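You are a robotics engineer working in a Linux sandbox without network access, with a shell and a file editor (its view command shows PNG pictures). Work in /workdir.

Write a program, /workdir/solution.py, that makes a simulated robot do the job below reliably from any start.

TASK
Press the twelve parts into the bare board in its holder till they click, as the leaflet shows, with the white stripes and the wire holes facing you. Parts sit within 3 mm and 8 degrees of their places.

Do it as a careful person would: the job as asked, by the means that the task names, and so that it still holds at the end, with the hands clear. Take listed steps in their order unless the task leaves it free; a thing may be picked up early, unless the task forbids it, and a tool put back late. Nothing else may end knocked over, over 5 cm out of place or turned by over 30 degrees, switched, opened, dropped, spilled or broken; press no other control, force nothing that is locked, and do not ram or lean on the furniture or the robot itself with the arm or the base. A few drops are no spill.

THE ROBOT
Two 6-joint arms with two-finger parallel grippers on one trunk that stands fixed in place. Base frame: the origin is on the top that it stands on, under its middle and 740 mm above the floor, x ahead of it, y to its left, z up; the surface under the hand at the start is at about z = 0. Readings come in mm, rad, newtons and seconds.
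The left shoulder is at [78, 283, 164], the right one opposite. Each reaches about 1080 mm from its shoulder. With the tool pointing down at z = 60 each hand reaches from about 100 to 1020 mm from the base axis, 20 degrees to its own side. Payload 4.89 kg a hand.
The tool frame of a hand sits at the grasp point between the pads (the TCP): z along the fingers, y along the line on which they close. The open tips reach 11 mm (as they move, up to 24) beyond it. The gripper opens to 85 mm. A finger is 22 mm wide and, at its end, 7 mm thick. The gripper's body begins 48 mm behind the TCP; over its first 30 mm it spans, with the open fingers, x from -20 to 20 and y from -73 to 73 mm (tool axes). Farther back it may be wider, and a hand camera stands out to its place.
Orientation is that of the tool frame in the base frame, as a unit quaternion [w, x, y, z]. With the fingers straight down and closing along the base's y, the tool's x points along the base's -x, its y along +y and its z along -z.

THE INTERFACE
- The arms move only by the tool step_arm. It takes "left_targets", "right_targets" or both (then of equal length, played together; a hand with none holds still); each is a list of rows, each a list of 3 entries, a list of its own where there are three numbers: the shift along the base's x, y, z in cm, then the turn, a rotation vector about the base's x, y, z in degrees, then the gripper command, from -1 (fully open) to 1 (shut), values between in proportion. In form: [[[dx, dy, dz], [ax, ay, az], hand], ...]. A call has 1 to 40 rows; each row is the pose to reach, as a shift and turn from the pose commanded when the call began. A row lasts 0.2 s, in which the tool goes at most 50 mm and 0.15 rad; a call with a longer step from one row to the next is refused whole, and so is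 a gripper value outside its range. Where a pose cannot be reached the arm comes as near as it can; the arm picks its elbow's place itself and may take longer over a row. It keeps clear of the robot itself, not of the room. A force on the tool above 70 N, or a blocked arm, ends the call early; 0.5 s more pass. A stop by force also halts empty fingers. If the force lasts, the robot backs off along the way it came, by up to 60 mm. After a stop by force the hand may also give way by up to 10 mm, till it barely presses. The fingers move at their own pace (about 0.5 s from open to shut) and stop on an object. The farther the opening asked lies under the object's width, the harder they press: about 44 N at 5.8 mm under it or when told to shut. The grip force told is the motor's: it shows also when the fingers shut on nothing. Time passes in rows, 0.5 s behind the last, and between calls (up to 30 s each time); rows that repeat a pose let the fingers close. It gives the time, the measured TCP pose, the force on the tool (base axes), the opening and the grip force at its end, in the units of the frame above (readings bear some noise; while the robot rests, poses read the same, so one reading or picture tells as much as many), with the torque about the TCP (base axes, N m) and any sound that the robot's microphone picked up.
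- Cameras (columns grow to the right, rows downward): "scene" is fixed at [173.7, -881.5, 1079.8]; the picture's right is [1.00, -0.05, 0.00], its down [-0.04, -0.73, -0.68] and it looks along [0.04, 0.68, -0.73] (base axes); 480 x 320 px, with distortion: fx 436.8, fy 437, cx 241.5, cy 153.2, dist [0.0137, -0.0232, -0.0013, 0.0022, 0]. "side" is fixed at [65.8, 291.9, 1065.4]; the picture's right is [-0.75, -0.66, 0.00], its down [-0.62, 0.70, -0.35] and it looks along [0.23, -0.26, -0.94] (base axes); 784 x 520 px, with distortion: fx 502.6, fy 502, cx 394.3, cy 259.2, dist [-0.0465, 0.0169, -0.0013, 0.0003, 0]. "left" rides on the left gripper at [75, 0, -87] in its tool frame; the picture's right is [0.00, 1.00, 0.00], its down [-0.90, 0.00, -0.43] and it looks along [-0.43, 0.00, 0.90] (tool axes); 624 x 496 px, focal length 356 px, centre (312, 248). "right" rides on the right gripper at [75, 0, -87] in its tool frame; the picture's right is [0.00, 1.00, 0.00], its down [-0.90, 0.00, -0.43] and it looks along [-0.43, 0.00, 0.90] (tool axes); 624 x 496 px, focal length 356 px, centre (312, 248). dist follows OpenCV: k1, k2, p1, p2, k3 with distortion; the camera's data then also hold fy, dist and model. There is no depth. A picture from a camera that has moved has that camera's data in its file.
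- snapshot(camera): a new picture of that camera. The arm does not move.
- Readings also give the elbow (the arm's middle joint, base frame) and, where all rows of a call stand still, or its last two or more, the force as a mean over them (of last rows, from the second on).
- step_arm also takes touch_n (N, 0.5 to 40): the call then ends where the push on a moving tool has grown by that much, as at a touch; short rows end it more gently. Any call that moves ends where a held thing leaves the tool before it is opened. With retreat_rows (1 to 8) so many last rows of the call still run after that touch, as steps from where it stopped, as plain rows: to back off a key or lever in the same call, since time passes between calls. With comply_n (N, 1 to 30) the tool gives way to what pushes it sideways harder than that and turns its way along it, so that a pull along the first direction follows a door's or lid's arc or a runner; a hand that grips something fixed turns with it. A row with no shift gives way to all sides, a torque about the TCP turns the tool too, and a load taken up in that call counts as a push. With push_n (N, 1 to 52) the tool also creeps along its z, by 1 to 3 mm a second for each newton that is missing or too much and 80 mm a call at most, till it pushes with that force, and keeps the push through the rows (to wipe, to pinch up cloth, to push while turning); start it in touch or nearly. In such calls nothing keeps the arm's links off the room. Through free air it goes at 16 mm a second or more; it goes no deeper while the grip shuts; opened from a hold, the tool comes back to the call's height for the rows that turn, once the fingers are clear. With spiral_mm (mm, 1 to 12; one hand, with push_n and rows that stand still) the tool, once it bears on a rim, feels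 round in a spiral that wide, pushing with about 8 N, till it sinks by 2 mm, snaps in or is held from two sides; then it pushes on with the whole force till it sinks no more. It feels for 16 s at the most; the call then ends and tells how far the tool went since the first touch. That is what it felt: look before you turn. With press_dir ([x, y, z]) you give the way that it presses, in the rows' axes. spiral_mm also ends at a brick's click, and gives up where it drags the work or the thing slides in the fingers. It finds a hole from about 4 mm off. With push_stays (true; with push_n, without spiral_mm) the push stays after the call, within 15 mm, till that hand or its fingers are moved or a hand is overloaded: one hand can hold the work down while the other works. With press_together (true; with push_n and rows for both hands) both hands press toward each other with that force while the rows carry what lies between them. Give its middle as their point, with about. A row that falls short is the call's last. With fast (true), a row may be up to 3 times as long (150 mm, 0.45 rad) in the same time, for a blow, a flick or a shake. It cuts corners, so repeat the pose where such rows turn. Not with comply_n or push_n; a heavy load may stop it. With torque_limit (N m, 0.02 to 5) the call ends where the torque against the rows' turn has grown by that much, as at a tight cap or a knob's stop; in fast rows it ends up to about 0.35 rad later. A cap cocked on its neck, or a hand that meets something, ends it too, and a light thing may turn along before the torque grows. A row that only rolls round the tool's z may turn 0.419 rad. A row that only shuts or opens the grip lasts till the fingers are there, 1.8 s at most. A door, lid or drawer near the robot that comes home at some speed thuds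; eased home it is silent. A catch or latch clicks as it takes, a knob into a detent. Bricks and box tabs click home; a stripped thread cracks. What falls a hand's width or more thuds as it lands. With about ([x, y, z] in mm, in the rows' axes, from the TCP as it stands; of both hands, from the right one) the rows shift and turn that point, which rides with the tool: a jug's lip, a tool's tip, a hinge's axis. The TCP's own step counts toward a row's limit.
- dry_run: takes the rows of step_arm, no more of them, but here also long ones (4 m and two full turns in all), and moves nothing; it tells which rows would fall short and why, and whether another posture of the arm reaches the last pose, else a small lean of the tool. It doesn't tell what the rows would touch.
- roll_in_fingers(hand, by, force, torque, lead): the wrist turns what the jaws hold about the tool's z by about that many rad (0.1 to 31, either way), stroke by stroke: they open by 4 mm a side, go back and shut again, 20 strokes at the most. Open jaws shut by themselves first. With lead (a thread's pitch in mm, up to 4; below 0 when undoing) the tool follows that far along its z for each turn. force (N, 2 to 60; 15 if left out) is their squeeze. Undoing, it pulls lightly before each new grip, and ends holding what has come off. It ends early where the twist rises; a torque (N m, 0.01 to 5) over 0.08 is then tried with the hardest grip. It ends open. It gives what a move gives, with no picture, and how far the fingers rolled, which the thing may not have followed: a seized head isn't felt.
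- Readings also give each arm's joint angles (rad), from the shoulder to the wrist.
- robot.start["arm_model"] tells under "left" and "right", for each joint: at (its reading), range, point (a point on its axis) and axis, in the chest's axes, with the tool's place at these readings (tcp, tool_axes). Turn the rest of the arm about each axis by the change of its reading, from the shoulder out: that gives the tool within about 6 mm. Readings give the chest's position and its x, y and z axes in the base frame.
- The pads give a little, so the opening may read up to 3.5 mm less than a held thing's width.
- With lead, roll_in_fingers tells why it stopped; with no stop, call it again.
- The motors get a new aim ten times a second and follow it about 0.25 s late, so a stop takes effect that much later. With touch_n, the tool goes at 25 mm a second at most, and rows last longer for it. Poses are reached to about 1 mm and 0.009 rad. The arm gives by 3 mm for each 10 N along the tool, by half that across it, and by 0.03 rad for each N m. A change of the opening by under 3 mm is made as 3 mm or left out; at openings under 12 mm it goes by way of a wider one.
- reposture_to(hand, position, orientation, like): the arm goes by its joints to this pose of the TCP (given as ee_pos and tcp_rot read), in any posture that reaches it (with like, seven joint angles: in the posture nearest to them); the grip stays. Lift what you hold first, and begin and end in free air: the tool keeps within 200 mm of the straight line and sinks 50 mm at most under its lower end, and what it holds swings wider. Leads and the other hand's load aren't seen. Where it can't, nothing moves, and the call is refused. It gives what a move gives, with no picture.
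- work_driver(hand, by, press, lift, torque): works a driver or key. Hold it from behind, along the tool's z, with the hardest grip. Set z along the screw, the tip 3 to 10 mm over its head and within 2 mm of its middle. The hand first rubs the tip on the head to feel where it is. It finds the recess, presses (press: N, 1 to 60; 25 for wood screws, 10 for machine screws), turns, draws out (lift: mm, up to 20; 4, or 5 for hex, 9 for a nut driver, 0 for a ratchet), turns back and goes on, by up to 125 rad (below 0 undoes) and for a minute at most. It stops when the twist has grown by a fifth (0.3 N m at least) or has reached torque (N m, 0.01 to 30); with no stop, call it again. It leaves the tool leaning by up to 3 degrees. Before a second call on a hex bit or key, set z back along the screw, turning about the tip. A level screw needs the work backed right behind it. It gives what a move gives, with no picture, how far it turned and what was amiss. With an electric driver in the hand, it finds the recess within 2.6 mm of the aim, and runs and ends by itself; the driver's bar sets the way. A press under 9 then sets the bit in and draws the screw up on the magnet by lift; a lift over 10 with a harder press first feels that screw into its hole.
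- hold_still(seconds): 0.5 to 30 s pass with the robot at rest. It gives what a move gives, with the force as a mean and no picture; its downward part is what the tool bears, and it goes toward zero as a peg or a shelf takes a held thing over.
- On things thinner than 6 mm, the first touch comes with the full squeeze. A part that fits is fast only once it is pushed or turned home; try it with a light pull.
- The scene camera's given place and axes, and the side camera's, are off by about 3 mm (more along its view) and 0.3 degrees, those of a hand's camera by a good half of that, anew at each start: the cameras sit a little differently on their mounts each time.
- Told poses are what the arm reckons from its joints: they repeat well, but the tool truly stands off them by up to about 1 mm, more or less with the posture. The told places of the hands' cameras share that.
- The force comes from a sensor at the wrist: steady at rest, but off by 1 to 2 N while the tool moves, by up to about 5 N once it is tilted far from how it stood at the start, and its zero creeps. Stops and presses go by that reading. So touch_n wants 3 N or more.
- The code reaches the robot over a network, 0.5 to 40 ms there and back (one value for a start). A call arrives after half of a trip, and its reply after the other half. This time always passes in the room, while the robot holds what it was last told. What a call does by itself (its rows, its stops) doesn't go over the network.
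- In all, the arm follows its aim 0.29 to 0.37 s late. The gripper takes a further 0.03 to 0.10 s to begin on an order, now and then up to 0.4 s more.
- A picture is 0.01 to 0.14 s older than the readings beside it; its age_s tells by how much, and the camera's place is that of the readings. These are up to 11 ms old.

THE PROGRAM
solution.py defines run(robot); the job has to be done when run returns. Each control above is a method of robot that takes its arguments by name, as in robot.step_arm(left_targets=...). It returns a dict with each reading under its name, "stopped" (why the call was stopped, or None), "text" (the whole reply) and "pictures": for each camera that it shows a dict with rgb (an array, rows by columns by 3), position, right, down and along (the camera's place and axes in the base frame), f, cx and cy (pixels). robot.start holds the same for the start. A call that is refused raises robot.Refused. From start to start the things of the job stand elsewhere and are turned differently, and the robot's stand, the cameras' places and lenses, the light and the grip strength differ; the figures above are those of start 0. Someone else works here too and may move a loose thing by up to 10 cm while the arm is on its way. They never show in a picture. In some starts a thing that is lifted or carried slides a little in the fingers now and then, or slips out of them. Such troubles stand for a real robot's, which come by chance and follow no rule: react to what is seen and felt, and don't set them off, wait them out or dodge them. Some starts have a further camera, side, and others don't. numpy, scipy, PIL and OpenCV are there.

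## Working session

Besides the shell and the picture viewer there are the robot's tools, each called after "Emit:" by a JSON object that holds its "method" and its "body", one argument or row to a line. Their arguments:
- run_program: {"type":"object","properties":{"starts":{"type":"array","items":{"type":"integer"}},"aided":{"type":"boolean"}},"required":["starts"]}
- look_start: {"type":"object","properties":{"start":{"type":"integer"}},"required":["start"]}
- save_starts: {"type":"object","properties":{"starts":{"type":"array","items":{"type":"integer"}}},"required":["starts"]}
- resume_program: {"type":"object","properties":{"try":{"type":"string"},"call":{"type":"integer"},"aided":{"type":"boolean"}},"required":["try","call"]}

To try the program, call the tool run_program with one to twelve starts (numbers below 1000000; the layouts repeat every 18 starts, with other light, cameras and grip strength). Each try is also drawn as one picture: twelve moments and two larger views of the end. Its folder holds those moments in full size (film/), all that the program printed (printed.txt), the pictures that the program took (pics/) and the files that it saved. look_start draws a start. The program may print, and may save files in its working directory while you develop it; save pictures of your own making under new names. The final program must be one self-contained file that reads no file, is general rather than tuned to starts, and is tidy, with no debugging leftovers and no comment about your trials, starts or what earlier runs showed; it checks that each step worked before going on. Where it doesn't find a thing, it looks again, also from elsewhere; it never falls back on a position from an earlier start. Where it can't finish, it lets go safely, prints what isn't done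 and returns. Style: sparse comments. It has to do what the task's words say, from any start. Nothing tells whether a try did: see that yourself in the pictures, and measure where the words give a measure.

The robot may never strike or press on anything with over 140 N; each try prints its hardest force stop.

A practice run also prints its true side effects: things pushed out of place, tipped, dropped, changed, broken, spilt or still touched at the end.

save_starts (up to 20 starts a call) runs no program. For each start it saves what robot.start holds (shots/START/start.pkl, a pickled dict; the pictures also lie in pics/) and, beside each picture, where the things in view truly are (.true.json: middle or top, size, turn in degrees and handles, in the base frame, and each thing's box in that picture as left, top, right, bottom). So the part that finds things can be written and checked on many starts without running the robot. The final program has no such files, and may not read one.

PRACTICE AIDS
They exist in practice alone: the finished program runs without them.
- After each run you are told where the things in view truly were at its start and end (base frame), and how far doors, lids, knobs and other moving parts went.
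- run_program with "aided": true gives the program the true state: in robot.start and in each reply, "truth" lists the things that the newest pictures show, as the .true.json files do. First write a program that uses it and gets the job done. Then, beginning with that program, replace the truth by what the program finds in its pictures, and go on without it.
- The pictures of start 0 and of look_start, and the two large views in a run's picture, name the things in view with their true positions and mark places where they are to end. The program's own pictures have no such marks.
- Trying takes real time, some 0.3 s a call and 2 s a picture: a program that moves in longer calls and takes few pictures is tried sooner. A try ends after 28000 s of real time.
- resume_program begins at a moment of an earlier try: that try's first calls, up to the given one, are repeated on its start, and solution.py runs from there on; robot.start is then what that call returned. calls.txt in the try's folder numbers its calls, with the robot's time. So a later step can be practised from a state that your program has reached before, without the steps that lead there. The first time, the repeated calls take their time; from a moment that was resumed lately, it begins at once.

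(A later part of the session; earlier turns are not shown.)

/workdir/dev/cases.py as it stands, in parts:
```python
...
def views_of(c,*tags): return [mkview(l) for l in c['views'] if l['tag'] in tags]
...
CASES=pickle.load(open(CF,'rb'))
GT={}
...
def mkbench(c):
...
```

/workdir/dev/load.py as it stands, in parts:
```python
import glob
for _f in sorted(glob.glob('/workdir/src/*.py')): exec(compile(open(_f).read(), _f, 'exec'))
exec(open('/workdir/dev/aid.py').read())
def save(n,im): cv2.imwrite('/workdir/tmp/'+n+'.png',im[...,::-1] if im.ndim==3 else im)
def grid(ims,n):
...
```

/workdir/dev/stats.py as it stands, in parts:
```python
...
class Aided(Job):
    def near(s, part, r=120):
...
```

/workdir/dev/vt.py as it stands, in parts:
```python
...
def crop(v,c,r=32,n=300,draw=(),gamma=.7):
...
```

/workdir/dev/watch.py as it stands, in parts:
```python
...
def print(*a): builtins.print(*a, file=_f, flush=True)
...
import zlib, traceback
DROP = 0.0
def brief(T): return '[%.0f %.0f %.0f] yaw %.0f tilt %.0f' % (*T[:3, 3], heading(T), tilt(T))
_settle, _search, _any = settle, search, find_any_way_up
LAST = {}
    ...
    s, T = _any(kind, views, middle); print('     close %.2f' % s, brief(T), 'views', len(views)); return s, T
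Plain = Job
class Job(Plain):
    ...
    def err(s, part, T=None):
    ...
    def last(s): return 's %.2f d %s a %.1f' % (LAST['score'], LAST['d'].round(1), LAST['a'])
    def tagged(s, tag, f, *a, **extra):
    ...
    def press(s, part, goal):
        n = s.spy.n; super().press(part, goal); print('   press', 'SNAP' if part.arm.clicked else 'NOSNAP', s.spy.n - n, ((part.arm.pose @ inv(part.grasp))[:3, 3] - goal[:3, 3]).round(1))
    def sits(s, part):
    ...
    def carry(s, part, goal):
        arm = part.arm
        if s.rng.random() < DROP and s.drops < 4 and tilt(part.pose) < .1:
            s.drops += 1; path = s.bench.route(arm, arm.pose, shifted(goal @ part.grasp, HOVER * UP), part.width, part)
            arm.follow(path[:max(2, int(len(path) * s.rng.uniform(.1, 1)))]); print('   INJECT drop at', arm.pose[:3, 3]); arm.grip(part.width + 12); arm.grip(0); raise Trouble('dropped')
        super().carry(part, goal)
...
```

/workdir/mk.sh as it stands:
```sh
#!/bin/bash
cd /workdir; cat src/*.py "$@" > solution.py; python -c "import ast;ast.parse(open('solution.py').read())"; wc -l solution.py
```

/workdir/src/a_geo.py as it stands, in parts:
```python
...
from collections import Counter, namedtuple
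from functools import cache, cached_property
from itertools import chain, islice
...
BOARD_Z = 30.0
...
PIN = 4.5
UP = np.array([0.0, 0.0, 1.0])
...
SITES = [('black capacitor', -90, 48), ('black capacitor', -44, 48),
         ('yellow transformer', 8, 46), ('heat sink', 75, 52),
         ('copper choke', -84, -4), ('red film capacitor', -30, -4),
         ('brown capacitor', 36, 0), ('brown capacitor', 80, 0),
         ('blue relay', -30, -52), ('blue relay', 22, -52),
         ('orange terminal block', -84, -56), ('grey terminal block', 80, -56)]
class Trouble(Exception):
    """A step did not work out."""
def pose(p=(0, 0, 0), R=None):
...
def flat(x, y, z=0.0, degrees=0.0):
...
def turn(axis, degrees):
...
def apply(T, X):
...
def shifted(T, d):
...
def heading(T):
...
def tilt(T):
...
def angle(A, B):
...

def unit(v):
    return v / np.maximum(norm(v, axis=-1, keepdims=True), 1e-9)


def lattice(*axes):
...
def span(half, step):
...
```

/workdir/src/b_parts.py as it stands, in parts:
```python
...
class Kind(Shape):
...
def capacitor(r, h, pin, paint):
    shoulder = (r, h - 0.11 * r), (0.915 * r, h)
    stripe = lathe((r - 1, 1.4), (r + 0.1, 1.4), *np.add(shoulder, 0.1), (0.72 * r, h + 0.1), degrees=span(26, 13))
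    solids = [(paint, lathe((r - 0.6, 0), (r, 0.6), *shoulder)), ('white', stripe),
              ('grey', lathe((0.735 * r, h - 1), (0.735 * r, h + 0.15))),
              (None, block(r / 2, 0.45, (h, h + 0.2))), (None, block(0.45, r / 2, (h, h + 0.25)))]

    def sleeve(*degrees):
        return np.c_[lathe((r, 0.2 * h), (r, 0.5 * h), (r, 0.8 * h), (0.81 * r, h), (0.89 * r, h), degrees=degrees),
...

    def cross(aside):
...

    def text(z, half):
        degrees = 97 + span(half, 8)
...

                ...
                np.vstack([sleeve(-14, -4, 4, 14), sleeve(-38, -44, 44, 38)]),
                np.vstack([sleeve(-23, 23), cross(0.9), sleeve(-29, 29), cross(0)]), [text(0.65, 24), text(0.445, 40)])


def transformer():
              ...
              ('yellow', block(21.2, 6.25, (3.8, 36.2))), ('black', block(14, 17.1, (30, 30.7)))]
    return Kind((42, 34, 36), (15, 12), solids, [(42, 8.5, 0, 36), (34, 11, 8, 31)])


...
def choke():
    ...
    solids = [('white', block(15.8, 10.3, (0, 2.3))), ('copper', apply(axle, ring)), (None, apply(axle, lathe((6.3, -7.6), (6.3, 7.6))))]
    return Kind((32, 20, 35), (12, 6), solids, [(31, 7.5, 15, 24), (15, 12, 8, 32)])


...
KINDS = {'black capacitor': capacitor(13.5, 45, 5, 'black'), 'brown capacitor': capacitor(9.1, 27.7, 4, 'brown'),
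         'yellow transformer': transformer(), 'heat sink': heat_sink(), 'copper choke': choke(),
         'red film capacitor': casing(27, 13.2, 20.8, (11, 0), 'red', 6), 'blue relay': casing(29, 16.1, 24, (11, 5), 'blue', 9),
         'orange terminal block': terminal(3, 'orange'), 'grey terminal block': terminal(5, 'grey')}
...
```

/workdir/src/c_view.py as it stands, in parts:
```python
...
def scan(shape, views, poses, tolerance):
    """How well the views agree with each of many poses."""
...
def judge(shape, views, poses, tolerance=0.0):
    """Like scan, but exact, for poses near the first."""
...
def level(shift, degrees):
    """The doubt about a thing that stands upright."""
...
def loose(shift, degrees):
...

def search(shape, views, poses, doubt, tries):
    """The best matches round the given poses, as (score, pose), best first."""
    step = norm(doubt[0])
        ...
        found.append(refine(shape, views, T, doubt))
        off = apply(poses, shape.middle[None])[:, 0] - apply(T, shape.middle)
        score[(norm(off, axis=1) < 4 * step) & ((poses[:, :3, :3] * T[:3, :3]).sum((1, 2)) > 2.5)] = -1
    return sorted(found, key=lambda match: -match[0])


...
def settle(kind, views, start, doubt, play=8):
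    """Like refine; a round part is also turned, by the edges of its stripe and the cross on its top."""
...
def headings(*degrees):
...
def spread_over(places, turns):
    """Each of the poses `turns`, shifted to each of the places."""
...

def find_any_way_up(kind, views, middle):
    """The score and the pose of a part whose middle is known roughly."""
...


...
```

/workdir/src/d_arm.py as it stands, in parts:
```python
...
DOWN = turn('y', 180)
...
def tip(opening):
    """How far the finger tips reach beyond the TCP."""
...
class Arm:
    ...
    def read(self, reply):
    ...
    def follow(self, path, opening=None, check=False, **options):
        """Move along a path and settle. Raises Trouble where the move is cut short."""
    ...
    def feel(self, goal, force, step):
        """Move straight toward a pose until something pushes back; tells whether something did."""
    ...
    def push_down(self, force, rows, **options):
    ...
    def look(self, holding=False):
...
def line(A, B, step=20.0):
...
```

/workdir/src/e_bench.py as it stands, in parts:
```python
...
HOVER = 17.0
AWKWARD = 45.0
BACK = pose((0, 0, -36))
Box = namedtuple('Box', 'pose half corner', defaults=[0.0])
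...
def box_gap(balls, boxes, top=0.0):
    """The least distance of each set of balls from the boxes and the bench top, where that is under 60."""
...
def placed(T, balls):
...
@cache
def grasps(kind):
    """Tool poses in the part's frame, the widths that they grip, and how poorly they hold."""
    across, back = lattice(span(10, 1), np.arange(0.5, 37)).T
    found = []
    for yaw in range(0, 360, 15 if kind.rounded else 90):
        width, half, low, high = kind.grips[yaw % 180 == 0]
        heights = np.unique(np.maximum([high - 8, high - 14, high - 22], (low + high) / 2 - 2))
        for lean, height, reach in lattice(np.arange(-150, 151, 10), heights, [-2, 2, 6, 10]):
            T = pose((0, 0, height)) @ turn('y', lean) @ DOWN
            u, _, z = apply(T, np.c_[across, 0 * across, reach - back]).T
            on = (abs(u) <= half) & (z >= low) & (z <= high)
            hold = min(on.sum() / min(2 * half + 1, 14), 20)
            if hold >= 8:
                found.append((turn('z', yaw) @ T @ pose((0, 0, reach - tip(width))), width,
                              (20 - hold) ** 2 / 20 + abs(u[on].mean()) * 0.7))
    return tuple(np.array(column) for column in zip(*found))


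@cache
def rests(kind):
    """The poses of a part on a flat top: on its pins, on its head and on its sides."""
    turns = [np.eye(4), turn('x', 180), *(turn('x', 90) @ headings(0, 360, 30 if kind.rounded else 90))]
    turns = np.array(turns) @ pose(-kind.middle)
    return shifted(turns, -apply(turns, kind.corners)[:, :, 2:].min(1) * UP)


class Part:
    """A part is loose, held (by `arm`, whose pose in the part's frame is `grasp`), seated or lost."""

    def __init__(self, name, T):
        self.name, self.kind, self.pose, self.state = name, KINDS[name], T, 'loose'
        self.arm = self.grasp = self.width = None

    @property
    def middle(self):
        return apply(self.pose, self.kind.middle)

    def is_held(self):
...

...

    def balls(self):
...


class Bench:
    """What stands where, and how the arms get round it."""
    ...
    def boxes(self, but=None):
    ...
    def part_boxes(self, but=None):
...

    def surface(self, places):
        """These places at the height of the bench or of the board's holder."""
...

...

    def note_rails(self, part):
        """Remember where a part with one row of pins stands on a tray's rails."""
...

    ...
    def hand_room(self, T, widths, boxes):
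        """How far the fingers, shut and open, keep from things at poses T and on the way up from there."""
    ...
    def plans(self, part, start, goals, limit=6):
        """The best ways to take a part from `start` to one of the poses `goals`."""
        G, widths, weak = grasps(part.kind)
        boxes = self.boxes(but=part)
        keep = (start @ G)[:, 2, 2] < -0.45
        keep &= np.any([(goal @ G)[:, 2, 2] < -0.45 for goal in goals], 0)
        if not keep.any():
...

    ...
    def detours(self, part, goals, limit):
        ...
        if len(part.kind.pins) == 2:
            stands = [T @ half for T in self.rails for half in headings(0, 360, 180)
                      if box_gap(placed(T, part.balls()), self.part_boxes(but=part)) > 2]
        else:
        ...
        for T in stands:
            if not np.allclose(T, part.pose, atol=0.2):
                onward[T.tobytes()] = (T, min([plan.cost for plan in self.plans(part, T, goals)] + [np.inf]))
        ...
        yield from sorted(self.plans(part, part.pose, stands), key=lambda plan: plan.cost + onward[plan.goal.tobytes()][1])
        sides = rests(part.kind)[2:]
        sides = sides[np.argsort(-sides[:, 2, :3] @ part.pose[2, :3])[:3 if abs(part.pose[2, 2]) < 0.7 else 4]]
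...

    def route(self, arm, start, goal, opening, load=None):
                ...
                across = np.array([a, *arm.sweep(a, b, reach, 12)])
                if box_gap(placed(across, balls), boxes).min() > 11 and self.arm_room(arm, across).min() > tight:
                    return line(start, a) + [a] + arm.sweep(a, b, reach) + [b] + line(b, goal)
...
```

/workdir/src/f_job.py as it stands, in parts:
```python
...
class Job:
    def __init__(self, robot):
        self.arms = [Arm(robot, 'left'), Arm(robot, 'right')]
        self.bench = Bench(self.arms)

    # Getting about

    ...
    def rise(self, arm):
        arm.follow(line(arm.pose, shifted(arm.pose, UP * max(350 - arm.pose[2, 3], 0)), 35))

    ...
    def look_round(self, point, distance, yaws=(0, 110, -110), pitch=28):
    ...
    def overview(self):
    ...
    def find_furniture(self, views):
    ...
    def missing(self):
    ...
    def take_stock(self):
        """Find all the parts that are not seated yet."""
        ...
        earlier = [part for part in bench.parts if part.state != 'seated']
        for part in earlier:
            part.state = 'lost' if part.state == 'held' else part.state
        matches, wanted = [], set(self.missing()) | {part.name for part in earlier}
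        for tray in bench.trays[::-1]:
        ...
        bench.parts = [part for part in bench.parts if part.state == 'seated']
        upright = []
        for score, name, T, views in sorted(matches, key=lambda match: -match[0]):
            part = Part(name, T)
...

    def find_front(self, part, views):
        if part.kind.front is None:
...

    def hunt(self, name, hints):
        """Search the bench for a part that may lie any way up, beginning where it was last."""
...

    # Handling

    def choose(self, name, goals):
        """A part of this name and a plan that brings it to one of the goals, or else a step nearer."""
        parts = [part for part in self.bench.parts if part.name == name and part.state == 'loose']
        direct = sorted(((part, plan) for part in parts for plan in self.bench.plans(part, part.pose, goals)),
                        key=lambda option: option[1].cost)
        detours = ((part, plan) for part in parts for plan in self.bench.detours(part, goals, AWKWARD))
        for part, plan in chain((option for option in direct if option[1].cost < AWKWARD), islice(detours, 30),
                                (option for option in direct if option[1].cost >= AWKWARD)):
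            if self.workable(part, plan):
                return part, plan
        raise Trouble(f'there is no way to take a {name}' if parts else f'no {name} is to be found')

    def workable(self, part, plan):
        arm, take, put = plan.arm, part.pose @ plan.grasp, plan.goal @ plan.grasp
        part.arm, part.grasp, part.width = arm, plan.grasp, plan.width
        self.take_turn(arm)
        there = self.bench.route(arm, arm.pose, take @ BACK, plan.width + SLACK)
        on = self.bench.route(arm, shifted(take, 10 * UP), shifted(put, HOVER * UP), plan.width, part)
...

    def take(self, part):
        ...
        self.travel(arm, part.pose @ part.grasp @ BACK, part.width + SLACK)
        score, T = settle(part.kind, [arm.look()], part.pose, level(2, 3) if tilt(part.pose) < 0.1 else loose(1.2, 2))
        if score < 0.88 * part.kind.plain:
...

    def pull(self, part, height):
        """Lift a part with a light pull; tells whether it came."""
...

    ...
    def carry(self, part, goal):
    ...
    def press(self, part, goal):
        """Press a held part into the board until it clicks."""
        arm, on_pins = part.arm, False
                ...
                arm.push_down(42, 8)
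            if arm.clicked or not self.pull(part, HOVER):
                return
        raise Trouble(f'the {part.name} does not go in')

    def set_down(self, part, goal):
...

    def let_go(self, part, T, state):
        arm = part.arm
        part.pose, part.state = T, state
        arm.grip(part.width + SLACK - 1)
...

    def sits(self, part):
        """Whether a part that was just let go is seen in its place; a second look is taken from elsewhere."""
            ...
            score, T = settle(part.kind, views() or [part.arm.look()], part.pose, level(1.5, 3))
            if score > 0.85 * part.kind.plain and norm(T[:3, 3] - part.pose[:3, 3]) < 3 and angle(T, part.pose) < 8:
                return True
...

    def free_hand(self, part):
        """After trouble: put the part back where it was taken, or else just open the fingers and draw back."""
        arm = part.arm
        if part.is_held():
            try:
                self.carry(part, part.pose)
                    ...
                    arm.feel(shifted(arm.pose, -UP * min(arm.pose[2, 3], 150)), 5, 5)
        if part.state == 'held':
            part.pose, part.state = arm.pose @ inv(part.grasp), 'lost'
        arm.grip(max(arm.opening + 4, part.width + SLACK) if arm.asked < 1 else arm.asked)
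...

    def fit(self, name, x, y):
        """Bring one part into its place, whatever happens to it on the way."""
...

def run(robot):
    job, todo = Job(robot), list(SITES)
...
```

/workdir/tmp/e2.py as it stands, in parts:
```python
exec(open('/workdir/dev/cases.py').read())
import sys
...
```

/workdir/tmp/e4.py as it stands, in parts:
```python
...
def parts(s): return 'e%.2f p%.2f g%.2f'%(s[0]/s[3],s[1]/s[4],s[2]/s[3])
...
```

View /workdir/tmp/a.png

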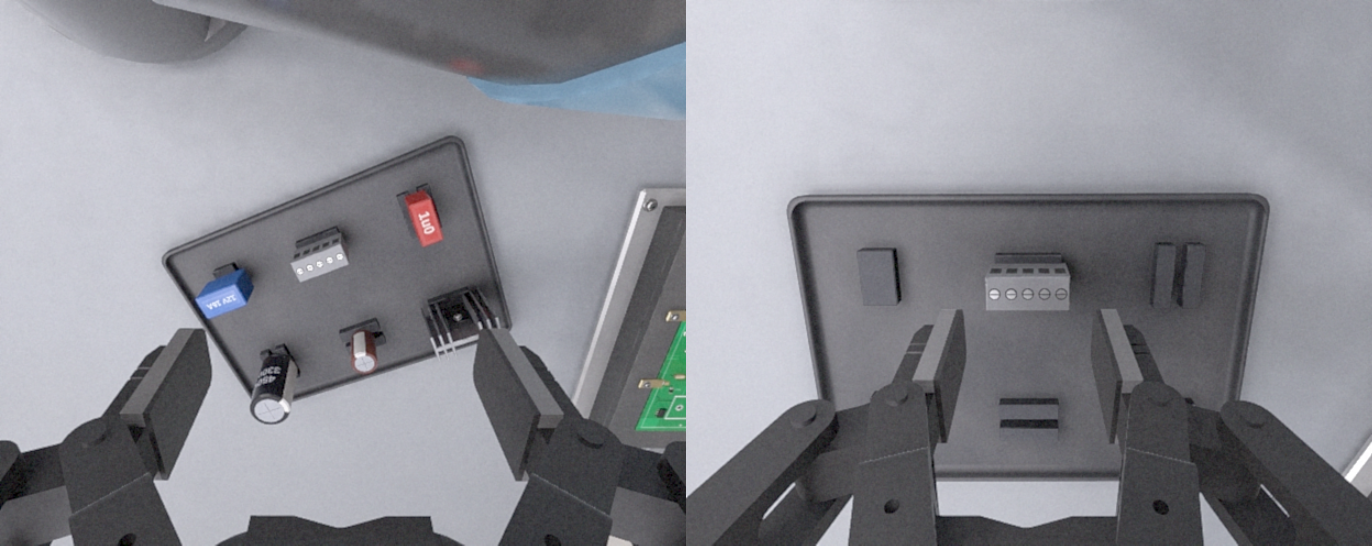

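```bash
cd /workdir; export OMP_NUM_THREADS=1; python - <<'E'
p='src/e_bench.py'; s=open(p).read()
old=s[s.index("@cache\ndef grasps"):s.index("@cache\ndef rests")]
new='''@cache
def grasps(kind):
    """Tool poses in the part's frame, the widths that they grip, and how poorly they hold."""
    across, back = lattice(span(10, 1), np.arange(0.5, 37)).T
    w, d, h = kind.size
    sections = [(turn('z', yaw), *kind.grips[yaw % 180 == 0], 0) for yaw in range(0, 360, 15 if kind.rounded else 90)]
    sections += [(pose((0, 0, (h - PIN) / 2)) @ turn('x', a) @ turn('z', b), h + PIN, w / 2, -d / 2, d / 2, 12)
                 for a in (90, -90) for b in (0, 180)]
    found = []
    for frame, width, half, low, high, endwise in sections:
        heights = [0] if endwise else np.unique(np.maximum([high - 8, high - 14, high - 22], (low + high) / 2 - 2))
        for lean, height, reach in lattice(span(90 if endwise else 150, 10), heights, [-2, 2, 6, 10][bool(endwise):]):
            T = pose((0, 0, height)) @ turn('y', lean) @ DOWN
            u, _, z = apply(T, np.c_[across, 0 * across, reach - back]).T
            on = (abs(u) <= half) & (z >= low) & (z <= high)
            hold = min(on.sum() / min(2 * half + 1, 14), 20)
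            if hold >= 8:
                found.append((frame @ T @ pose((0, 0, reach - tip(width))), width,
                              (20 - hold) ** 2 / 20 + abs(u[on].mean()) * 0.7 + endwise))
    return tuple(np.array(column) for column in zip(*found))


'''
open(p,'w').write(s.replace(old,new))
E
cat > tmp/g1.py <<'E'
exec(open('/workdir/dev/load.py').read())
import sys
rng=np.random.default_rng(0); ims=[]
for n,(name,x,y) in enumerate(SITES):
    b=Bench([]); b.board=flat(310,20,BOARD_Z,-90); b.leaflet=flat(600,0,0,-90)
    for m,u,v in SITES[:n]:
        p=Part(m,b.board@pose((u,v,0))); p.state='seated'; b.parts.append(p)
    k=KINDS[name]; G,W,weak=grasps(k); end=abs(G[:,2,1])>.9; res=[]
    while len(res)<120:
        R=rests(k)[rng.integers(2,len(rests(k)))]
        T=b.board@flat(x+rng.normal()*45,y+rng.normal()*45,0,rng.uniform(0,360))@R; p=Part(name,T)
        if (abs(apply(inv(b.board),p.middle)[:2])>(108,75)).any(): continue
        X=apply(T,np.vstack([k.corners,k.faces[0][::5]]))
        if b.parts and box_gap(np.c_[X,0*X[:,0]][None],b.part_boxes(),-100)[0]<0: continue
        A=T@G; ok=(180-tilt(A)<63)&(abs(A[:,2,1])<.45); r=[]
        for SLACK in (11,5):
            room=b.hand_room(A[ok],W[ok],b.boxes()); f=room>.8
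            r+=[(f&~end[ok]).any(),f.any()]
        res.append(r)
    print(name,np.mean(res,0).round(2))
E
time python tmp/g1.py
```

```text
black capacitor [1. 1. 1. 1.]
black capacitor [0.99 1.   0.99 1.  ]
yellow transformer [0.92 0.99 0.93 0.99]
heat sink [0.97 1.   0.97 1.  ]
copper choke [0.83 0.96 0.85 0.97]
red film capacitor [0.74 0.86 0.78 0.88]
brown capacitor [0.82 0.91 0.84 0.92]
brown capacitor [0.84 0.93 0.88 0.97]
blue relay [0.87 0.95 0.87 0.97]
blue relay [0.85 0.92 0.88 0.94]
orange terminal block [0.56 0.72 0.62 0.76]
grey terminal block [0.78 0.88 0.82 0.92]
real	2m31.103s
user	2m14.874s
sys	0m14.256s
```

```bash
cd /workdir; export OMP_NUM_THREADS=1; python - <<'E'
def sub(p,old,new):
    s=open(p).read(); assert s.count(old)==1,(p,old,s.count(old)); open(p,'w').write(s.replace(old,new))
def between(p,a,b,new):
    s=open(p).read(); i=s.index(a); j=s.index(b,i) if b else len(s); open(p,'w').write(s[:i]+new+s[j:])
A,B,C,D,E,F=['src/'+n for n in 'a_geo.py b_parts.py c_view.py d_arm.py e_bench.py f_job.py'.split()]
sub(A,"from functools import","from contextlib import suppress\nfrom functools import")
sub(A,"def unit(v):",'''def near(A, B, distance, degrees):
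    return norm(A[:3, 3] - B[:3, 3]) < distance and angle(A, B) < degrees


def unit(v):''')
sub(B,"[(42, 8.5, 0, 36), (34, 11, 8, 31)])","[(42, 8.5, 0, 36), (34, 11, 8, 31)], plain=0.36)")
sub(B,"[(31, 7.5, 15, 24), (15, 12, 8, 32)])","[(31, 7.5, 15, 24), (15, 12, 8, 32)], plain=0.35)")
sub(B,"[text(0.65, 24), text(0.445, 40)])","[text(0.65, 24), text(0.445, 40)], 0.42)")
sub(C,'''def search(shape, views, poses, doubt, tries):
    """The best matches round the given poses, as (score, pose), best first."""''','''def search(shape, views, poses, doubt, tries, apart=None):
    """The best matches round the given poses, as (score, pose), best first; if so asked, from places well apart."""''')
sub(C,'''        off = apply(poses, shape.middle[None])[:, 0] - apply(T, shape.middle)
        score[(norm(off, axis=1) < 4 * step) & ((poses[:, :3, :3] * T[:3, :3]).sum((1, 2)) > 2.5)] = -1''','''        off = norm(apply(poses, shape.middle[None])[:, 0] - apply(T, shape.middle), axis=1)
        score[off < apart if apart else (off < 4 * step) & ((poses[:, :3, :3] * T[:3, :3]).sum((1, 2)) > 2.5)] = -1''')
sub(C,"def find_any_way_up(",'''@cache
def rests(kind):
    """The poses of a part on a flat top: on its pins, on its head, on its sides and, last, leaning."""
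    turns = [np.eye(4), turn('x', 180), *(turn('x', 90) @ headings(0, 360, 30 if kind.rounded else 90)), turn('x', 25)]
    turns = np.array(turns) @ pose(-kind.middle)
    return shifted(turns, -apply(turns, kind.corners)[:, :, 2:].min(1) * UP)


def find_lying(kind, views, places):
    """Poses, likeliest first, in which a part may be resting at one of these places."""
    turns = rests(kind)[np.r_[:2, 2:len(rests(kind)):1 + kind.rounded]]
    poses = spread_over(places, (headings(0, 360, 20)[:, None] @ turns).reshape(-1, 4, 4))
    return [T for score, T in search(kind, views, poses, loose(3, 9), 8, 11) if score > 0.95 * kind.plain]


def find_any_way_up(''')
between(E,"@cache\ndef rests","class Part:","")
sub(E,"sides = rests(part.kind)[2:]","sides = rests(part.kind)[2:-1]")
between(E,"    def surface(","    def note_rails",'''    def on_board(self, places):
        return (abs(apply(inv(self.board), places)[..., :2]) < (136, 96)).all(-1)

    def surface(self, places):
        """These places at the height of the bench, the board or the seated part that is there."""
        z = np.where(self.on_board(places), BOARD_Z, 1.0)
        for part in self.parts:
            if part.state == 'seated':
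                z[(abs(apply(inv(part.pose), places)[:, :2]) < part.kind.size[:2] / 2).all(1)] += part.kind.size[2]
        return np.c_[places[:, :2], z]

    def unoccupied(self, places, but=None):
        return places[box_gap(np.c_[places, np.zeros(len(places))][:, None], self.part_boxes(but), -100) > 2]

    def bears(self, part):
        """Whether a part in this pose would rest on something without sinking into it."""
        corners = placed(part.pose, np.pad(part.kind.corners, [(0, 0), (0, 1)]))
        gap = box_gap(corners, [Box(self.board @ pose((0, 0, -15)), (125, 85, 15)), *self.part_boxes(part)])
        return -8 < gap < 15 and len(self.unoccupied(part.middle[None], part)) > 0

''')
sub(E,'''        boxes = self.boxes(but=part)
        keep = (start @ G)[:, 2, 2] < -0.45''','''        boxes = self.boxes(but=part)
        goals = [goal for goal in goals if box_gap(placed(goal, part.balls()), self.part_boxes(but=part), -100) > 1]
        keep = (start @ G)[:, 2, 2] < -0.45''')
sub(E,'''            stands = [T @ half for T in self.rails for half in headings(0, 360, 180)
                      if box_gap(placed(T, part.balls()), self.part_boxes(but=part)) > 2]''','''            stands = [T @ half for T in self.rails for half in headings(0, 360, 180)]''')
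sub(E,"if not np.allclose(T, part.pose, atol=0.2):","if not near(T, part.pose, 3, 10):")
sub(E,"boxes).min() > 11 and","boxes).min() > (15 if load else 11) and")
sub(F,'''        self.bench = Bench(self.arms)
''','''        self.bench = Bench(self.arms)
        self.failed = []
''')
sub(F,"UP * max(350 - arm.pose[2, 3], 0)), 35))","UP * max(350 - arm.pose[2, 3], 0)), 35), check=True)")
between(F,"        upright = []\n","    def find_front",'''        found = []
        for score, name, T, views in sorted(matches, key=lambda match: -match[0]):
            part = Part(name, T)
            if score > part.kind.plain and self.missing()[name] and bench.bears(part):
                bench.parts.append(part)
                found.append((part, views))
        for part, views in found:
            if not earlier or any(old.name == part.name and norm(old.middle - part.middle) < 4 for old in stood):
                self.find_front(part, views)
                bench.note_rails(part)
            elif not self.examine(part):
                bench.parts.remove(part)
        for name in self.missing().elements():
            hints = [part.middle for part in earlier if part.name == name and len(bench.unoccupied(part.middle[None]))]
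            self.hunt(name, hints or [T[:3, 3] for T in bench.trays] + [bench.board[:3, 3]])

''')
sub(F,'''        for part in earlier:
            part.state = 'lost' if part.state == 'held' else part.state
''','''        stood = [part for part in earlier if part.state == 'loose' and tilt(part.pose) < 0.1]
''')
between(F,"    def hunt(","    # Handling",'''    def examine(self, part):
        """Look closely, from all sides, at a part that may lie any way up; tells whether it is there."""
        middle = part.middle
        views = self.look_round(middle, 185) + self.look_round(middle, 170, (-160, -70, 20, 110), 50)
        if len(views) < 3:
            return False
        score, T = find_any_way_up(part.kind, views, middle)
        part.pose = flat(*T[:3, 3], heading(T)) if tilt(T) < 3 else T
        if tilt(T) < 35:
            self.find_front(part, views)
        return score > 0.9 * part.kind.plain and self.bench.bears(part)

    def hunt(self, name, hints):
        """Search the bench for a part that may lie any way up, beginning where it was last."""
        bench, seen = self.bench, []
        tiles = lattice([130, 290, 450], bench.board[1, 3] + span(640, 160), [0])
        tiles = tiles[np.argsort(np.min([norm(tiles - hint, axis=1) for hint in hints], 0))]
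        for tile in bench.surface(np.vstack([hints, tiles])):
            views = self.look_round(tile + 10 * UP, 270, pitch=15)
            places = bench.unoccupied(bench.surface(tile + lattice(span(100, 5), span(100, 5), [0])) + 10 * UP) - 8 * UP
            parts = (Part(name, T) for T in (find_lying(KINDS[name], views, places) if views else []))
            for part in islice((part for part in parts if bench.bears(part) and all(norm(part.middle - m) > 15 for m in seen)), 2):
                seen.append(part.middle)
                bench.parts.append(part)
                if self.examine(part):
                    return
                bench.parts.remove(part)

''')
between(F,"    def choose(","        part.arm, part.grasp, part.width = arm",'''    def choose(self, name, goals):
        """A part of this name and a plan that brings it to one of the goals, or else a step nearer."""
        bench = self.bench
        parts = [part for part in bench.parts if part.name == name and part.state == 'loose']
        parts = [part for part in parts if bench.on_board(part.middle)] or parts
        direct = sorted(((part, plan) for part in parts for plan in bench.plans(part, part.pose, goals)),
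                        key=lambda option: option[1].cost)
        easy = [(part, plan) for part, plan in direct if plan.cost < AWKWARD and tilt(part.pose) < 35]
        detours = ((part, plan) for part in parts for plan in bench.detours(part, goals, AWKWARD))
        for part, plan in chain(easy, islice(detours, 30), direct):
            if not any(near(part.pose @ plan.grasp, T, 4, 6) for T in self.failed) and self.workable(part, plan):
                return part, plan
        raise Trouble(f'there is no way to take a {name}' if parts else f'no {name} is to be found')

    def workable(self, part, plan):
        arm, take, put = plan.arm, part.pose @ plan.grasp, plan.goal @ plan.grasp
''')
between(F,"        score, T = settle(part.kind, [arm.look()], part.pose, level(2, 3)","    def pull(",'''        upright = tilt(part.pose) < 0.1
        score, T = settle(part.kind, [arm.look()], part.pose, level(2, 3) if upright else loose(1, 1))
        if score < (0.85 if upright else 0.6) * part.kind.plain:
            raise Trouble(f'the {part.name} is not where it was')
        part.pose = T
        self.bench.note_rails(part)
        take = T @ part.grasp
        arm.follow(line(arm.pose, take @ BACK, 12) + line(take @ BACK, take, 12), touch_n=9)
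        arm.grip(0)
        part.width -= PIN * (abs(part.grasp[2, 1]) > 0.9 and arm.opening < part.width - PIN / 2)
        if abs(arm.opening - part.width) > 3.5:
            raise Trouble(f'the {part.name} is not in the grip')
        part.grasp, part.state, arm.clicked = inv(T) @ arm.pose, 'held', False

''')
sub(F,'"""Press a held part into the board until it clicks."""','"""Press a held part into its holes; tells whether it clicked."""')
sub(F,'''            if arm.clicked or not self.pull(part, HOVER):
                return
''','''            if arm.clicked or not self.pull(part, HOVER):
                return arm.clicked
''')
sub(F,"if score > 0.85 * part.kind.plain and norm(T[:3, 3] - part.pose[:3, 3]) < 3 and angle(T, part.pose) < 8:","if score > 0.8 * part.kind.plain and near(T, part.pose, 3, 8):")
between(F,"    def fit(","def run(",'''    def insert(self, part, goal):
        """Seat a gripped part; tells whether it is home. One that sticks without a click is left for a second grip."""
        arm = part.arm
        goal = arm.board @ inv(self.bench.board) @ goal
        if self.pull(part, 10):
            self.carry(part, goal)
            home = self.press(part, goal)
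        elif near(part.pose, goal, 5, 8):
            arm.push_down(42, 8)
            home = True
        else:
            raise Trouble(f'the {part.name} is stuck')
        self.let_go(part, goal, 'loose')
        if not self.sits(part):
            raise Trouble(f'the {part.name} is not in its place')
        part.state = 'seated' if home else 'loose'
        return home

    def put_aside(self, part, goal):
        if not self.pull(part, 10):
            raise Trouble(f'the {part.name} is stuck')
        self.carry(part, goal)
        self.set_down(part, goal)
        if not self.examine(part):
            raise Trouble(f'the {part.name} is not where it was put')

    def fit(self, name, x, y):
        """Bring one part into its place, whatever happens to it on the way."""
        site = self.bench.board @ pose((x, y, 0))
        goals = [site] if KINDS[name].front is not None else [site, site @ turn('z', 180)]
        patience, self.failed = 14, []
        while patience > 0:
            part, patience = None, patience - 1
            try:
                part, plan = self.choose(name, goals)
                grip = part.pose @ plan.grasp
                self.take(part)
                if not any(plan.goal is goal for goal in goals):
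                    self.put_aside(part, plan.goal)
                elif self.insert(part, plan.goal):
                    return
            except Trouble as trouble:
                print(trouble)
                if part is None:
                    patience, self.failed = patience - 4, []
                else:
                    self.failed.append(grip)
                    with suppress(Trouble):
                        self.free_hand(part)
                with suppress(Trouble):
                    self.find_furniture(self.overview())
                    self.take_stock()
        raise Trouble(f'the {name} cannot be fitted')


''')
E
grep -n "near" src/*.py | grep -v "def near" | cut -c1-140
```

```text
src/b_parts.py:66:            near = planes[:, :3] @ X.T + planes[:, 3:] + 0.02
src/b_parts.py:68:            cut = near / (near - far + 1e-9)
src/b_parts.py:69:            free &= np.where(near > 0, np.where(far > 0, 2, cut), 0).max(0) > np.where(far > 0, cut, 1).min(0)
src/c_view.py:59:        """Positive near fine, light detail, negative elsewhere."""
src/c_view.py:107:        near = np.flatnonzero((abs(view.project(middles) / view.centre - 1) < 1.1 + shape.radius / 200).all(1))
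src/c_view.py:108:        eye = np.einsum('pij,pi->pj', poses[near, :3, :3], view.camera[:3, 3] - middles[near])
src/c_view.py:112:            same = near[code == code[first]]
src/c_view.py:119:    """Like scan, but exact, for poses near the first."""
src/c_view.py:124:    """The best pose near `start` and its score. The rows of `doubt` are likely errors, as twists of the shape."""
src/c_view.py:310:def match_board(view, near):
src/c_view.py:312:    m, U, V = ring_score(view, pose(near), 170, 200, 0.4)
src/c_view.py:314:    rings = np.c_[U[peak], V[peak]] + near[:2]
src/e_bench.py:18:        near = np.flatnonzero(X[:, 2] - radius < T[2, 3] + abs(T[2, :3]) @ half + 60)
src/e_bench.py:19:        near = near[abs(X[near, 1] - T[1, 3]) - radius[near] < abs(T[1, :3]) @ half + 60]
src/e_bench.py:20:        q = T[:3, :3].T @ (X[near] - T[:3, 3]).T
src/e_bench.py:24:        gap[near] = np.minimum(gap[near], d - radius[near])
src/e_bench.py:187:        """A few bare places on the bench, at a handy distance from the arms and near the part."""
src/e_bench.py:206:            if not near(T, part.pose, 3, 10):
src/f_job.py:38:        """A view of a point, from as nearly the given way as an arm can manage, in a list; empty if there is none."""
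src/f_job.py:72:    def measure_board(self, arm, near):
src/f_job.py:75:            for view in self.look_at(near - 15 * turn('z', yaw)[:3, 0], 215, yaw, arms=[arm]):
src/f_job.py:76:                board = match_board(view, near)
src/f_job.py:80:                    near = board[:3, 3]
src/f_job.py:94:            near = green_patch(self.look_at(np.array([340, y, 0]), 440, 0, 0))
src/f_job.py:95:            if near is not None:
src/f_job.py:99:        self.bench.board = flat(*near, -90)
src/f_job.py:177:        """A part of this name and a plan that brings it to one of the goals, or else a step nearer."""
src/f_job.py:186:            if not any(near(part.pose @ plan.grasp, T, 4, 6) for T in self.failed) and self.workable(part, plan):
src/f_job.py:273:            if score > 0.8 * part.kind.plain and near(T, part.pose, 3, 8):
src/f_job.py:299:        elif near(part.pose, goal, 5, 8):
```

```bash
cd /workdir; export OMP_NUM_THREADS=1; cat > tmp/ed.py <<'E'
def sub(p,old,new,n=1):
    s=open(p).read(); assert s.count(old)==n,(p,old,s.count(old)); open(p,'w').write(s.replace(old,new))
def between(p,a,b,new):
    s=open(p).read(); i=s.index(a); j=s.index(b,i) if b else len(s); open(p,'w').write(s[:i]+new+s[j:])
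A,B,C,D,E,F=['/workdir/src/'+n for n in 'a_geo.py b_parts.py c_view.py d_arm.py e_bench.py f_job.py'.split()]
W='/workdir/dev/watch.py'
E
python - <<'X'
exec(open('tmp/ed.py').read())
sub(A,"def near(","def alike("); sub(E,"not near(T","not alike(T"); sub(F,"any(near(","any(alike("); sub(F,"and near(T","and alike(T"); sub(F,"elif near(","elif alike(")
sub(F,"self.let_go(part, goal, 'loose')","self.let_go(part, goal)",2)
sub(F,"def let_go(self, part, T, state):","def let_go(self, part, T):"); sub(F,"part.pose, part.state = T, state","part.pose, part.state = T, 'loose'")
between(F,"        if part.is_held():\n            try:","        if part.state == 'held':\n",'''        with suppress(Trouble):
            if part.is_held() and self.pull(part, 10):
                self.carry(part, part.pose)
                return self.set_down(part, part.pose)
        if part.is_held():
            arm.feel(shifted(arm.pose, -UP * min(arm.pose[2, 3], 150)), 5, 5)
''')
between(W,"def search(","Plain = Job",'''def search(shape, views, poses, doubt, tries, apart=None):
    r = _search(shape, views, poses, doubt, tries, apart)
    if apart: print('     tile', *['%.2f %s' % (s, apply(T, shape.middle).round()) for s, T in r[:2]])
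    return r
def find_any_way_up(kind, views, middle):
    s, T = _any(kind, views, middle); LAST['any'] = '%.2f v%d' % (s, len(views)); return s, T
''')
sub(W,"    def choose(",'''    def examine(s, part):
        r = s.tagged('exam', super().examine, part, name=part.name); print('     exam', r, LAST.get('any'), brief(part.pose), s.err(part), 'call', s.spy.n); return r
    def set_down(s, part, goal):
        n = s.spy.n; super().set_down(part, goal); print('   set_down', s.spy.n - n)
    def choose(''')
sub(W,"n = s.spy.n; super().press(part, goal); print(","n = s.spy.n; r = super().press(part, goal); print(")
sub(W,"- goal[:3, 3]).round(1))","- goal[:3, 3]).round(1)); return r")
sub(W,"DROP = 0.0","DROP = 0.3")
sub(W,"s.drops < 4 and tilt(part.pose) < .1:","s.drops < 4 and tilt(part.pose) < .1 and not hasattr(s, part.name):")
sub(W,"s.drops += 1;","s.drops += 1; setattr(s, part.name, 1);")
X
cat > tmp/e3.py <<'E'
exec(open('/workdir/dev/cases.py').read())
import sys
for i,c in list(enumerate(CASES))[int(sys.argv[1])::2]:
    kind=KINDS[c['name']]; G=GT[i][1]; m=apply(G,kind.middle); b=mkbench(c); V=views_of(c,'tile'); tile=c['hint']
    if norm((m-tile)[:2])>125: continue
    places = b.unoccupied(b.surface(tile + lattice(span(100, 5), span(100, 5), [0])) + 10 * UP) - 8 * UP
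    P=[p for p in (Part(c['name'],T) for T in find_lying(kind,V,places)) if b.bears(p)]
    one=[judge(kind,[v],G[None])[0]/kind.plain for v in views_of(c,'close','side')]
    print(c['name'][:6],i,[int(norm(p.middle-m)) for p in P],b.bears(Part(c['name'],G)),np.sort(one)[:2])
E
(python tmp/e3.py 0 > tmp/o0 & python tmp/e3.py 1 > tmp/o1; wait); sort tmp/o0 tmp/o1 | paste - - | cut -c1-150
```

```text
black  15 [0] True [1.14 1.27]	black  2 [0, 3, 10, 16] True [1.06 1.12]
black  22 [6, 215] True [0.96 0.98]	black  23 [1, 5] True [1.21 1.3 ]
black  27 [0] True [1.32 1.39]	black  3 [1] True [1.23 1.34]
black  32 [0, 0, 0, 6] True [0.89 0.93]	black  33 [1, 3, 40, 37, 20, 24] True [0.78 0.83]
black  41 [] True [1.04 1.07]	black  44 [2, 2, 10, 28, 36, 15] True [0.75 1.15]
black  6 [3, 10] True [0.75 0.92]	black  8 [1, 0, 0, 7, 12] True [1.36 1.57]
blue r 19 [0, 4] True [1.15 1.17]	blue r 28 [2] True [1.24 1.32]
blue r 46 [1] True [0.87 0.94]	blue r 7 [2, 5] True [1.28 1.4 ]
brown  1 [1] True [1.06 1.13]	brown  13 [1, 94, 75, 32] True [1.12 1.23]
brown  14 [0, 0] True [0.97 1.18]	brown  17 [2] True [1.3  1.31]
brown  18 [0, 63, 8] True [0.93 1.19]	brown  25 [1] True [0.81 1.15]
brown  26 [2, 17, 47] True [1.28 1.38]	brown  30 [3, 2, 136, 126, 111] True [1.21 1.31]
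brown  31 [1, 13, 148, 52] True [1.18 1.24]	brown  40 [2] True [1.16 1.17]
brown  5 [0, 0, 3] True [0.53 0.54]	copper 0 [101, 101, 11, 98, 107, 124] True [1.07 1.08]
copper 12 [64, 58, 59, 53, 6, 93, 84, 7] True [0.75 1.1 ]	copper 4 [1, 148, 157, 173, 139, 133, 128, 124] True [0.88 0.9 ]
grey t 10 [1] True [0.8  0.86]	grey t 16 [5] True [0.78 0.94]
grey t 29 [1] True [0.84 0.93]	heat s 21 [2, 11, 30, 24, 135, 140] True [1.24 1.24]
heat s 34 [124, 117, 46, 10, 102] True [1.01 1.18]	heat s 43 [7, 4, 29, 27, 9, 95, 105] True [1.05 1.08]
orange 11 [0, 4] True [0.75 0.92]	orange 20 [1] True [1.12 1.12]
orange 35 [5, 3] True [0.36 1.11]	orange 42 [1, 3] True [1.05 1.1 ]
red fi 37 [4] True [1.1  1.15]	yellow 36 [3] True [0.84 1.08]
```

```bash
cd /workdir; export OMP_NUM_THREADS=1; python - <<'X'
exec(open('tmp/ed.py').read())
sub(C,'''        score[off < apart if apart else (off < 4 * step) & ((poses[:, :3, :3] * T[:3, :3]).sum((1, 2)) > 2.5)] = -1''','''        tried += off < 4 * step
        score[(tried >= per_place) | (off < 4 * step) & ((poses[:, :3, :3] * T[:3, :3]).sum((1, 2)) > 2.5)] = -1''')
sub(C,'''def search(shape, views, poses, doubt, tries, apart=None):
    """The best matches round the given poses, as (score, pose), best first; if so asked, from places well apart."""
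    step = norm(doubt[0])''','''def search(shape, views, poses, doubt, tries, per_place=8):
    """The best matches round the given poses, as (score, pose), best first."""
    step, tried = norm(doubt[0]), np.zeros(len(poses))''')
sub(C,"loose(3, 9), 8, 11)","loose(3, 9), 20, 3)")
sub(W,"tries, apart=None)","tries, apart=8)"); sub(W,"if apart:","if apart < 8:")
X
(python tmp/e3.py 0 > tmp/o0 & python tmp/e3.py 1 > tmp/o1; wait); sort tmp/o0 tmp/o1 | grep -v "\[[0-9][],]" | cut -c1-150
python - <<'E'
exec(open('/workdir/dev/cases.py').read())
c=CASES[41]; k=KINDS[c['name']]; G=GT[41][1]; V=views_of(c,'tile'); m=apply(G,k.middle); print(G[:3,3],m,judge(k,V,G[None]),scan(k,V,G[None],2.4)); b=mkbench(c); print([(p.name,p.middle.round()) for p in b.parts if norm(p.middle-m)<90])
ims=[crop(v,m,50,300) for v in V]
c=CASES[12]; k=KINDS[c['name']]; V=views_of(c,'tile'); b=mkbench(c); places = b.unoccupied(b.surface(c['hint'] + lattice(span(100, 5), span(100, 5), [0])) + 10 * UP) - 8 * UP
T=[T for T in find_lying(k,V,places) if norm(T[:3,3]-GT[12][1][:3,3])>40][0]; ims+=[crop(v,apply(T,k.middle),50,300,[(k,T,(255,0,0))]) for v in V]
save('a',grid(ims,3))
E
```

```text
black  41 [] True [1.04 1.07]
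heat s 34 [124, 110, 124, 46, 125, 10, 114, 113, 100, 10, 48, 6, 102] True [1.01 1.18]
[306.71 -40.91  34.01] [312.87 -42.8   53.34] [0.46] [0.48]
[]
```

View /workdir/tmp/a.png

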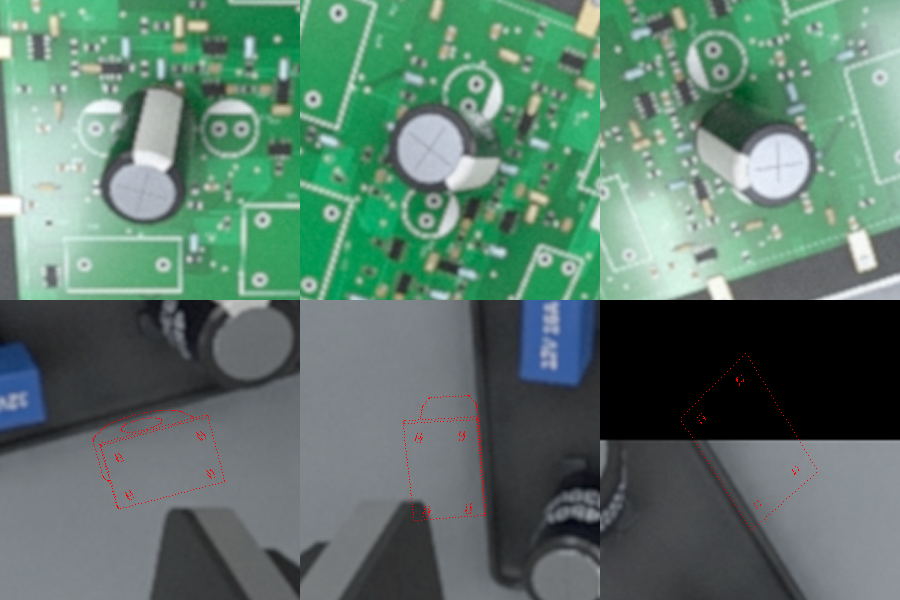

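```bash
cd /workdir; export OMP_NUM_THREADS=1; python - <<'X'
exec(open('tmp/ed.py').read())
between(C,'''    """The poses of a part on a flat top''',"    turns = np.array(turns) @ pose(-kind.middle)",'''    """The poses of a part on a flat top: on its pins, leaning either way, on its head and on its sides."""
    turns = [*(turn('x', a) for a in (0, 21, -21, 180)), *(turn('x', 90) @ headings(0, 360, 30 if kind.rounded else 90))]
''')
sub(C,"np.r_[:2, 2:len(rests(kind)):1 + kind.rounded]","np.r_[:4, 4:len(rests(kind)):1 + kind.rounded]")
sub(E,"[2:-1]","[4:]")
X
(python tmp/e3.py 0 > tmp/o0 & python tmp/e3.py 1 > tmp/o1; wait); sort tmp/o0 tmp/o1 | grep -v "\[[0-9][],]" | cut -c1-150; ./mk.sh dev/aid.py dev/watch.py
cat > tmp/show.sh <<'E'
#!/bin/bash
# compact view of a dev log: only what surrounds trouble
for d in "$@"; do echo "##### $d"; python - "$d" <<'P'
import sys,re
L=open('/workdir/runs/%s/dev.txt'%sys.argv[1]).read().split('\n')
blocks=[[]]
for l in L:
    if l.startswith('=='): blocks.append([])
    blocks[-1].append(l)
hot=False
for b in blocks:
    t='\n'.join(b)
    odd=any(not re.match(r'(==|   pre|   hover|   press SNAP 4|   seat True|trays|board|stock 12|END|   dry|$)',l) for l in b) or 'DETOUR' in t
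    if odd or hot:
        for l in b:
            if l.startswith(('trays','board','   dry','stock 12','   STOCK')) or not l: continue
            l=re.sub(r' +',' ',l); l=re.sub(r'; the commanded pose.*','',l); l=re.sub(r' cpu \d+','',l)
            if l.startswith((' pre',' hover',' seat')): l=re.sub(r' d \[.*?\] a \S+','',l)
            print(l[:150])
    hot=odd and 'seat True' not in t
print(L[-2])
P
done
E
chmod +x tmp/show.sh
```

```text
heat s 34 [124, 110, 124, 46, 125, 10, 114, 113, 100, 10, 48, 6, 102] True [1.01 1.18]
1528 solution.py
```

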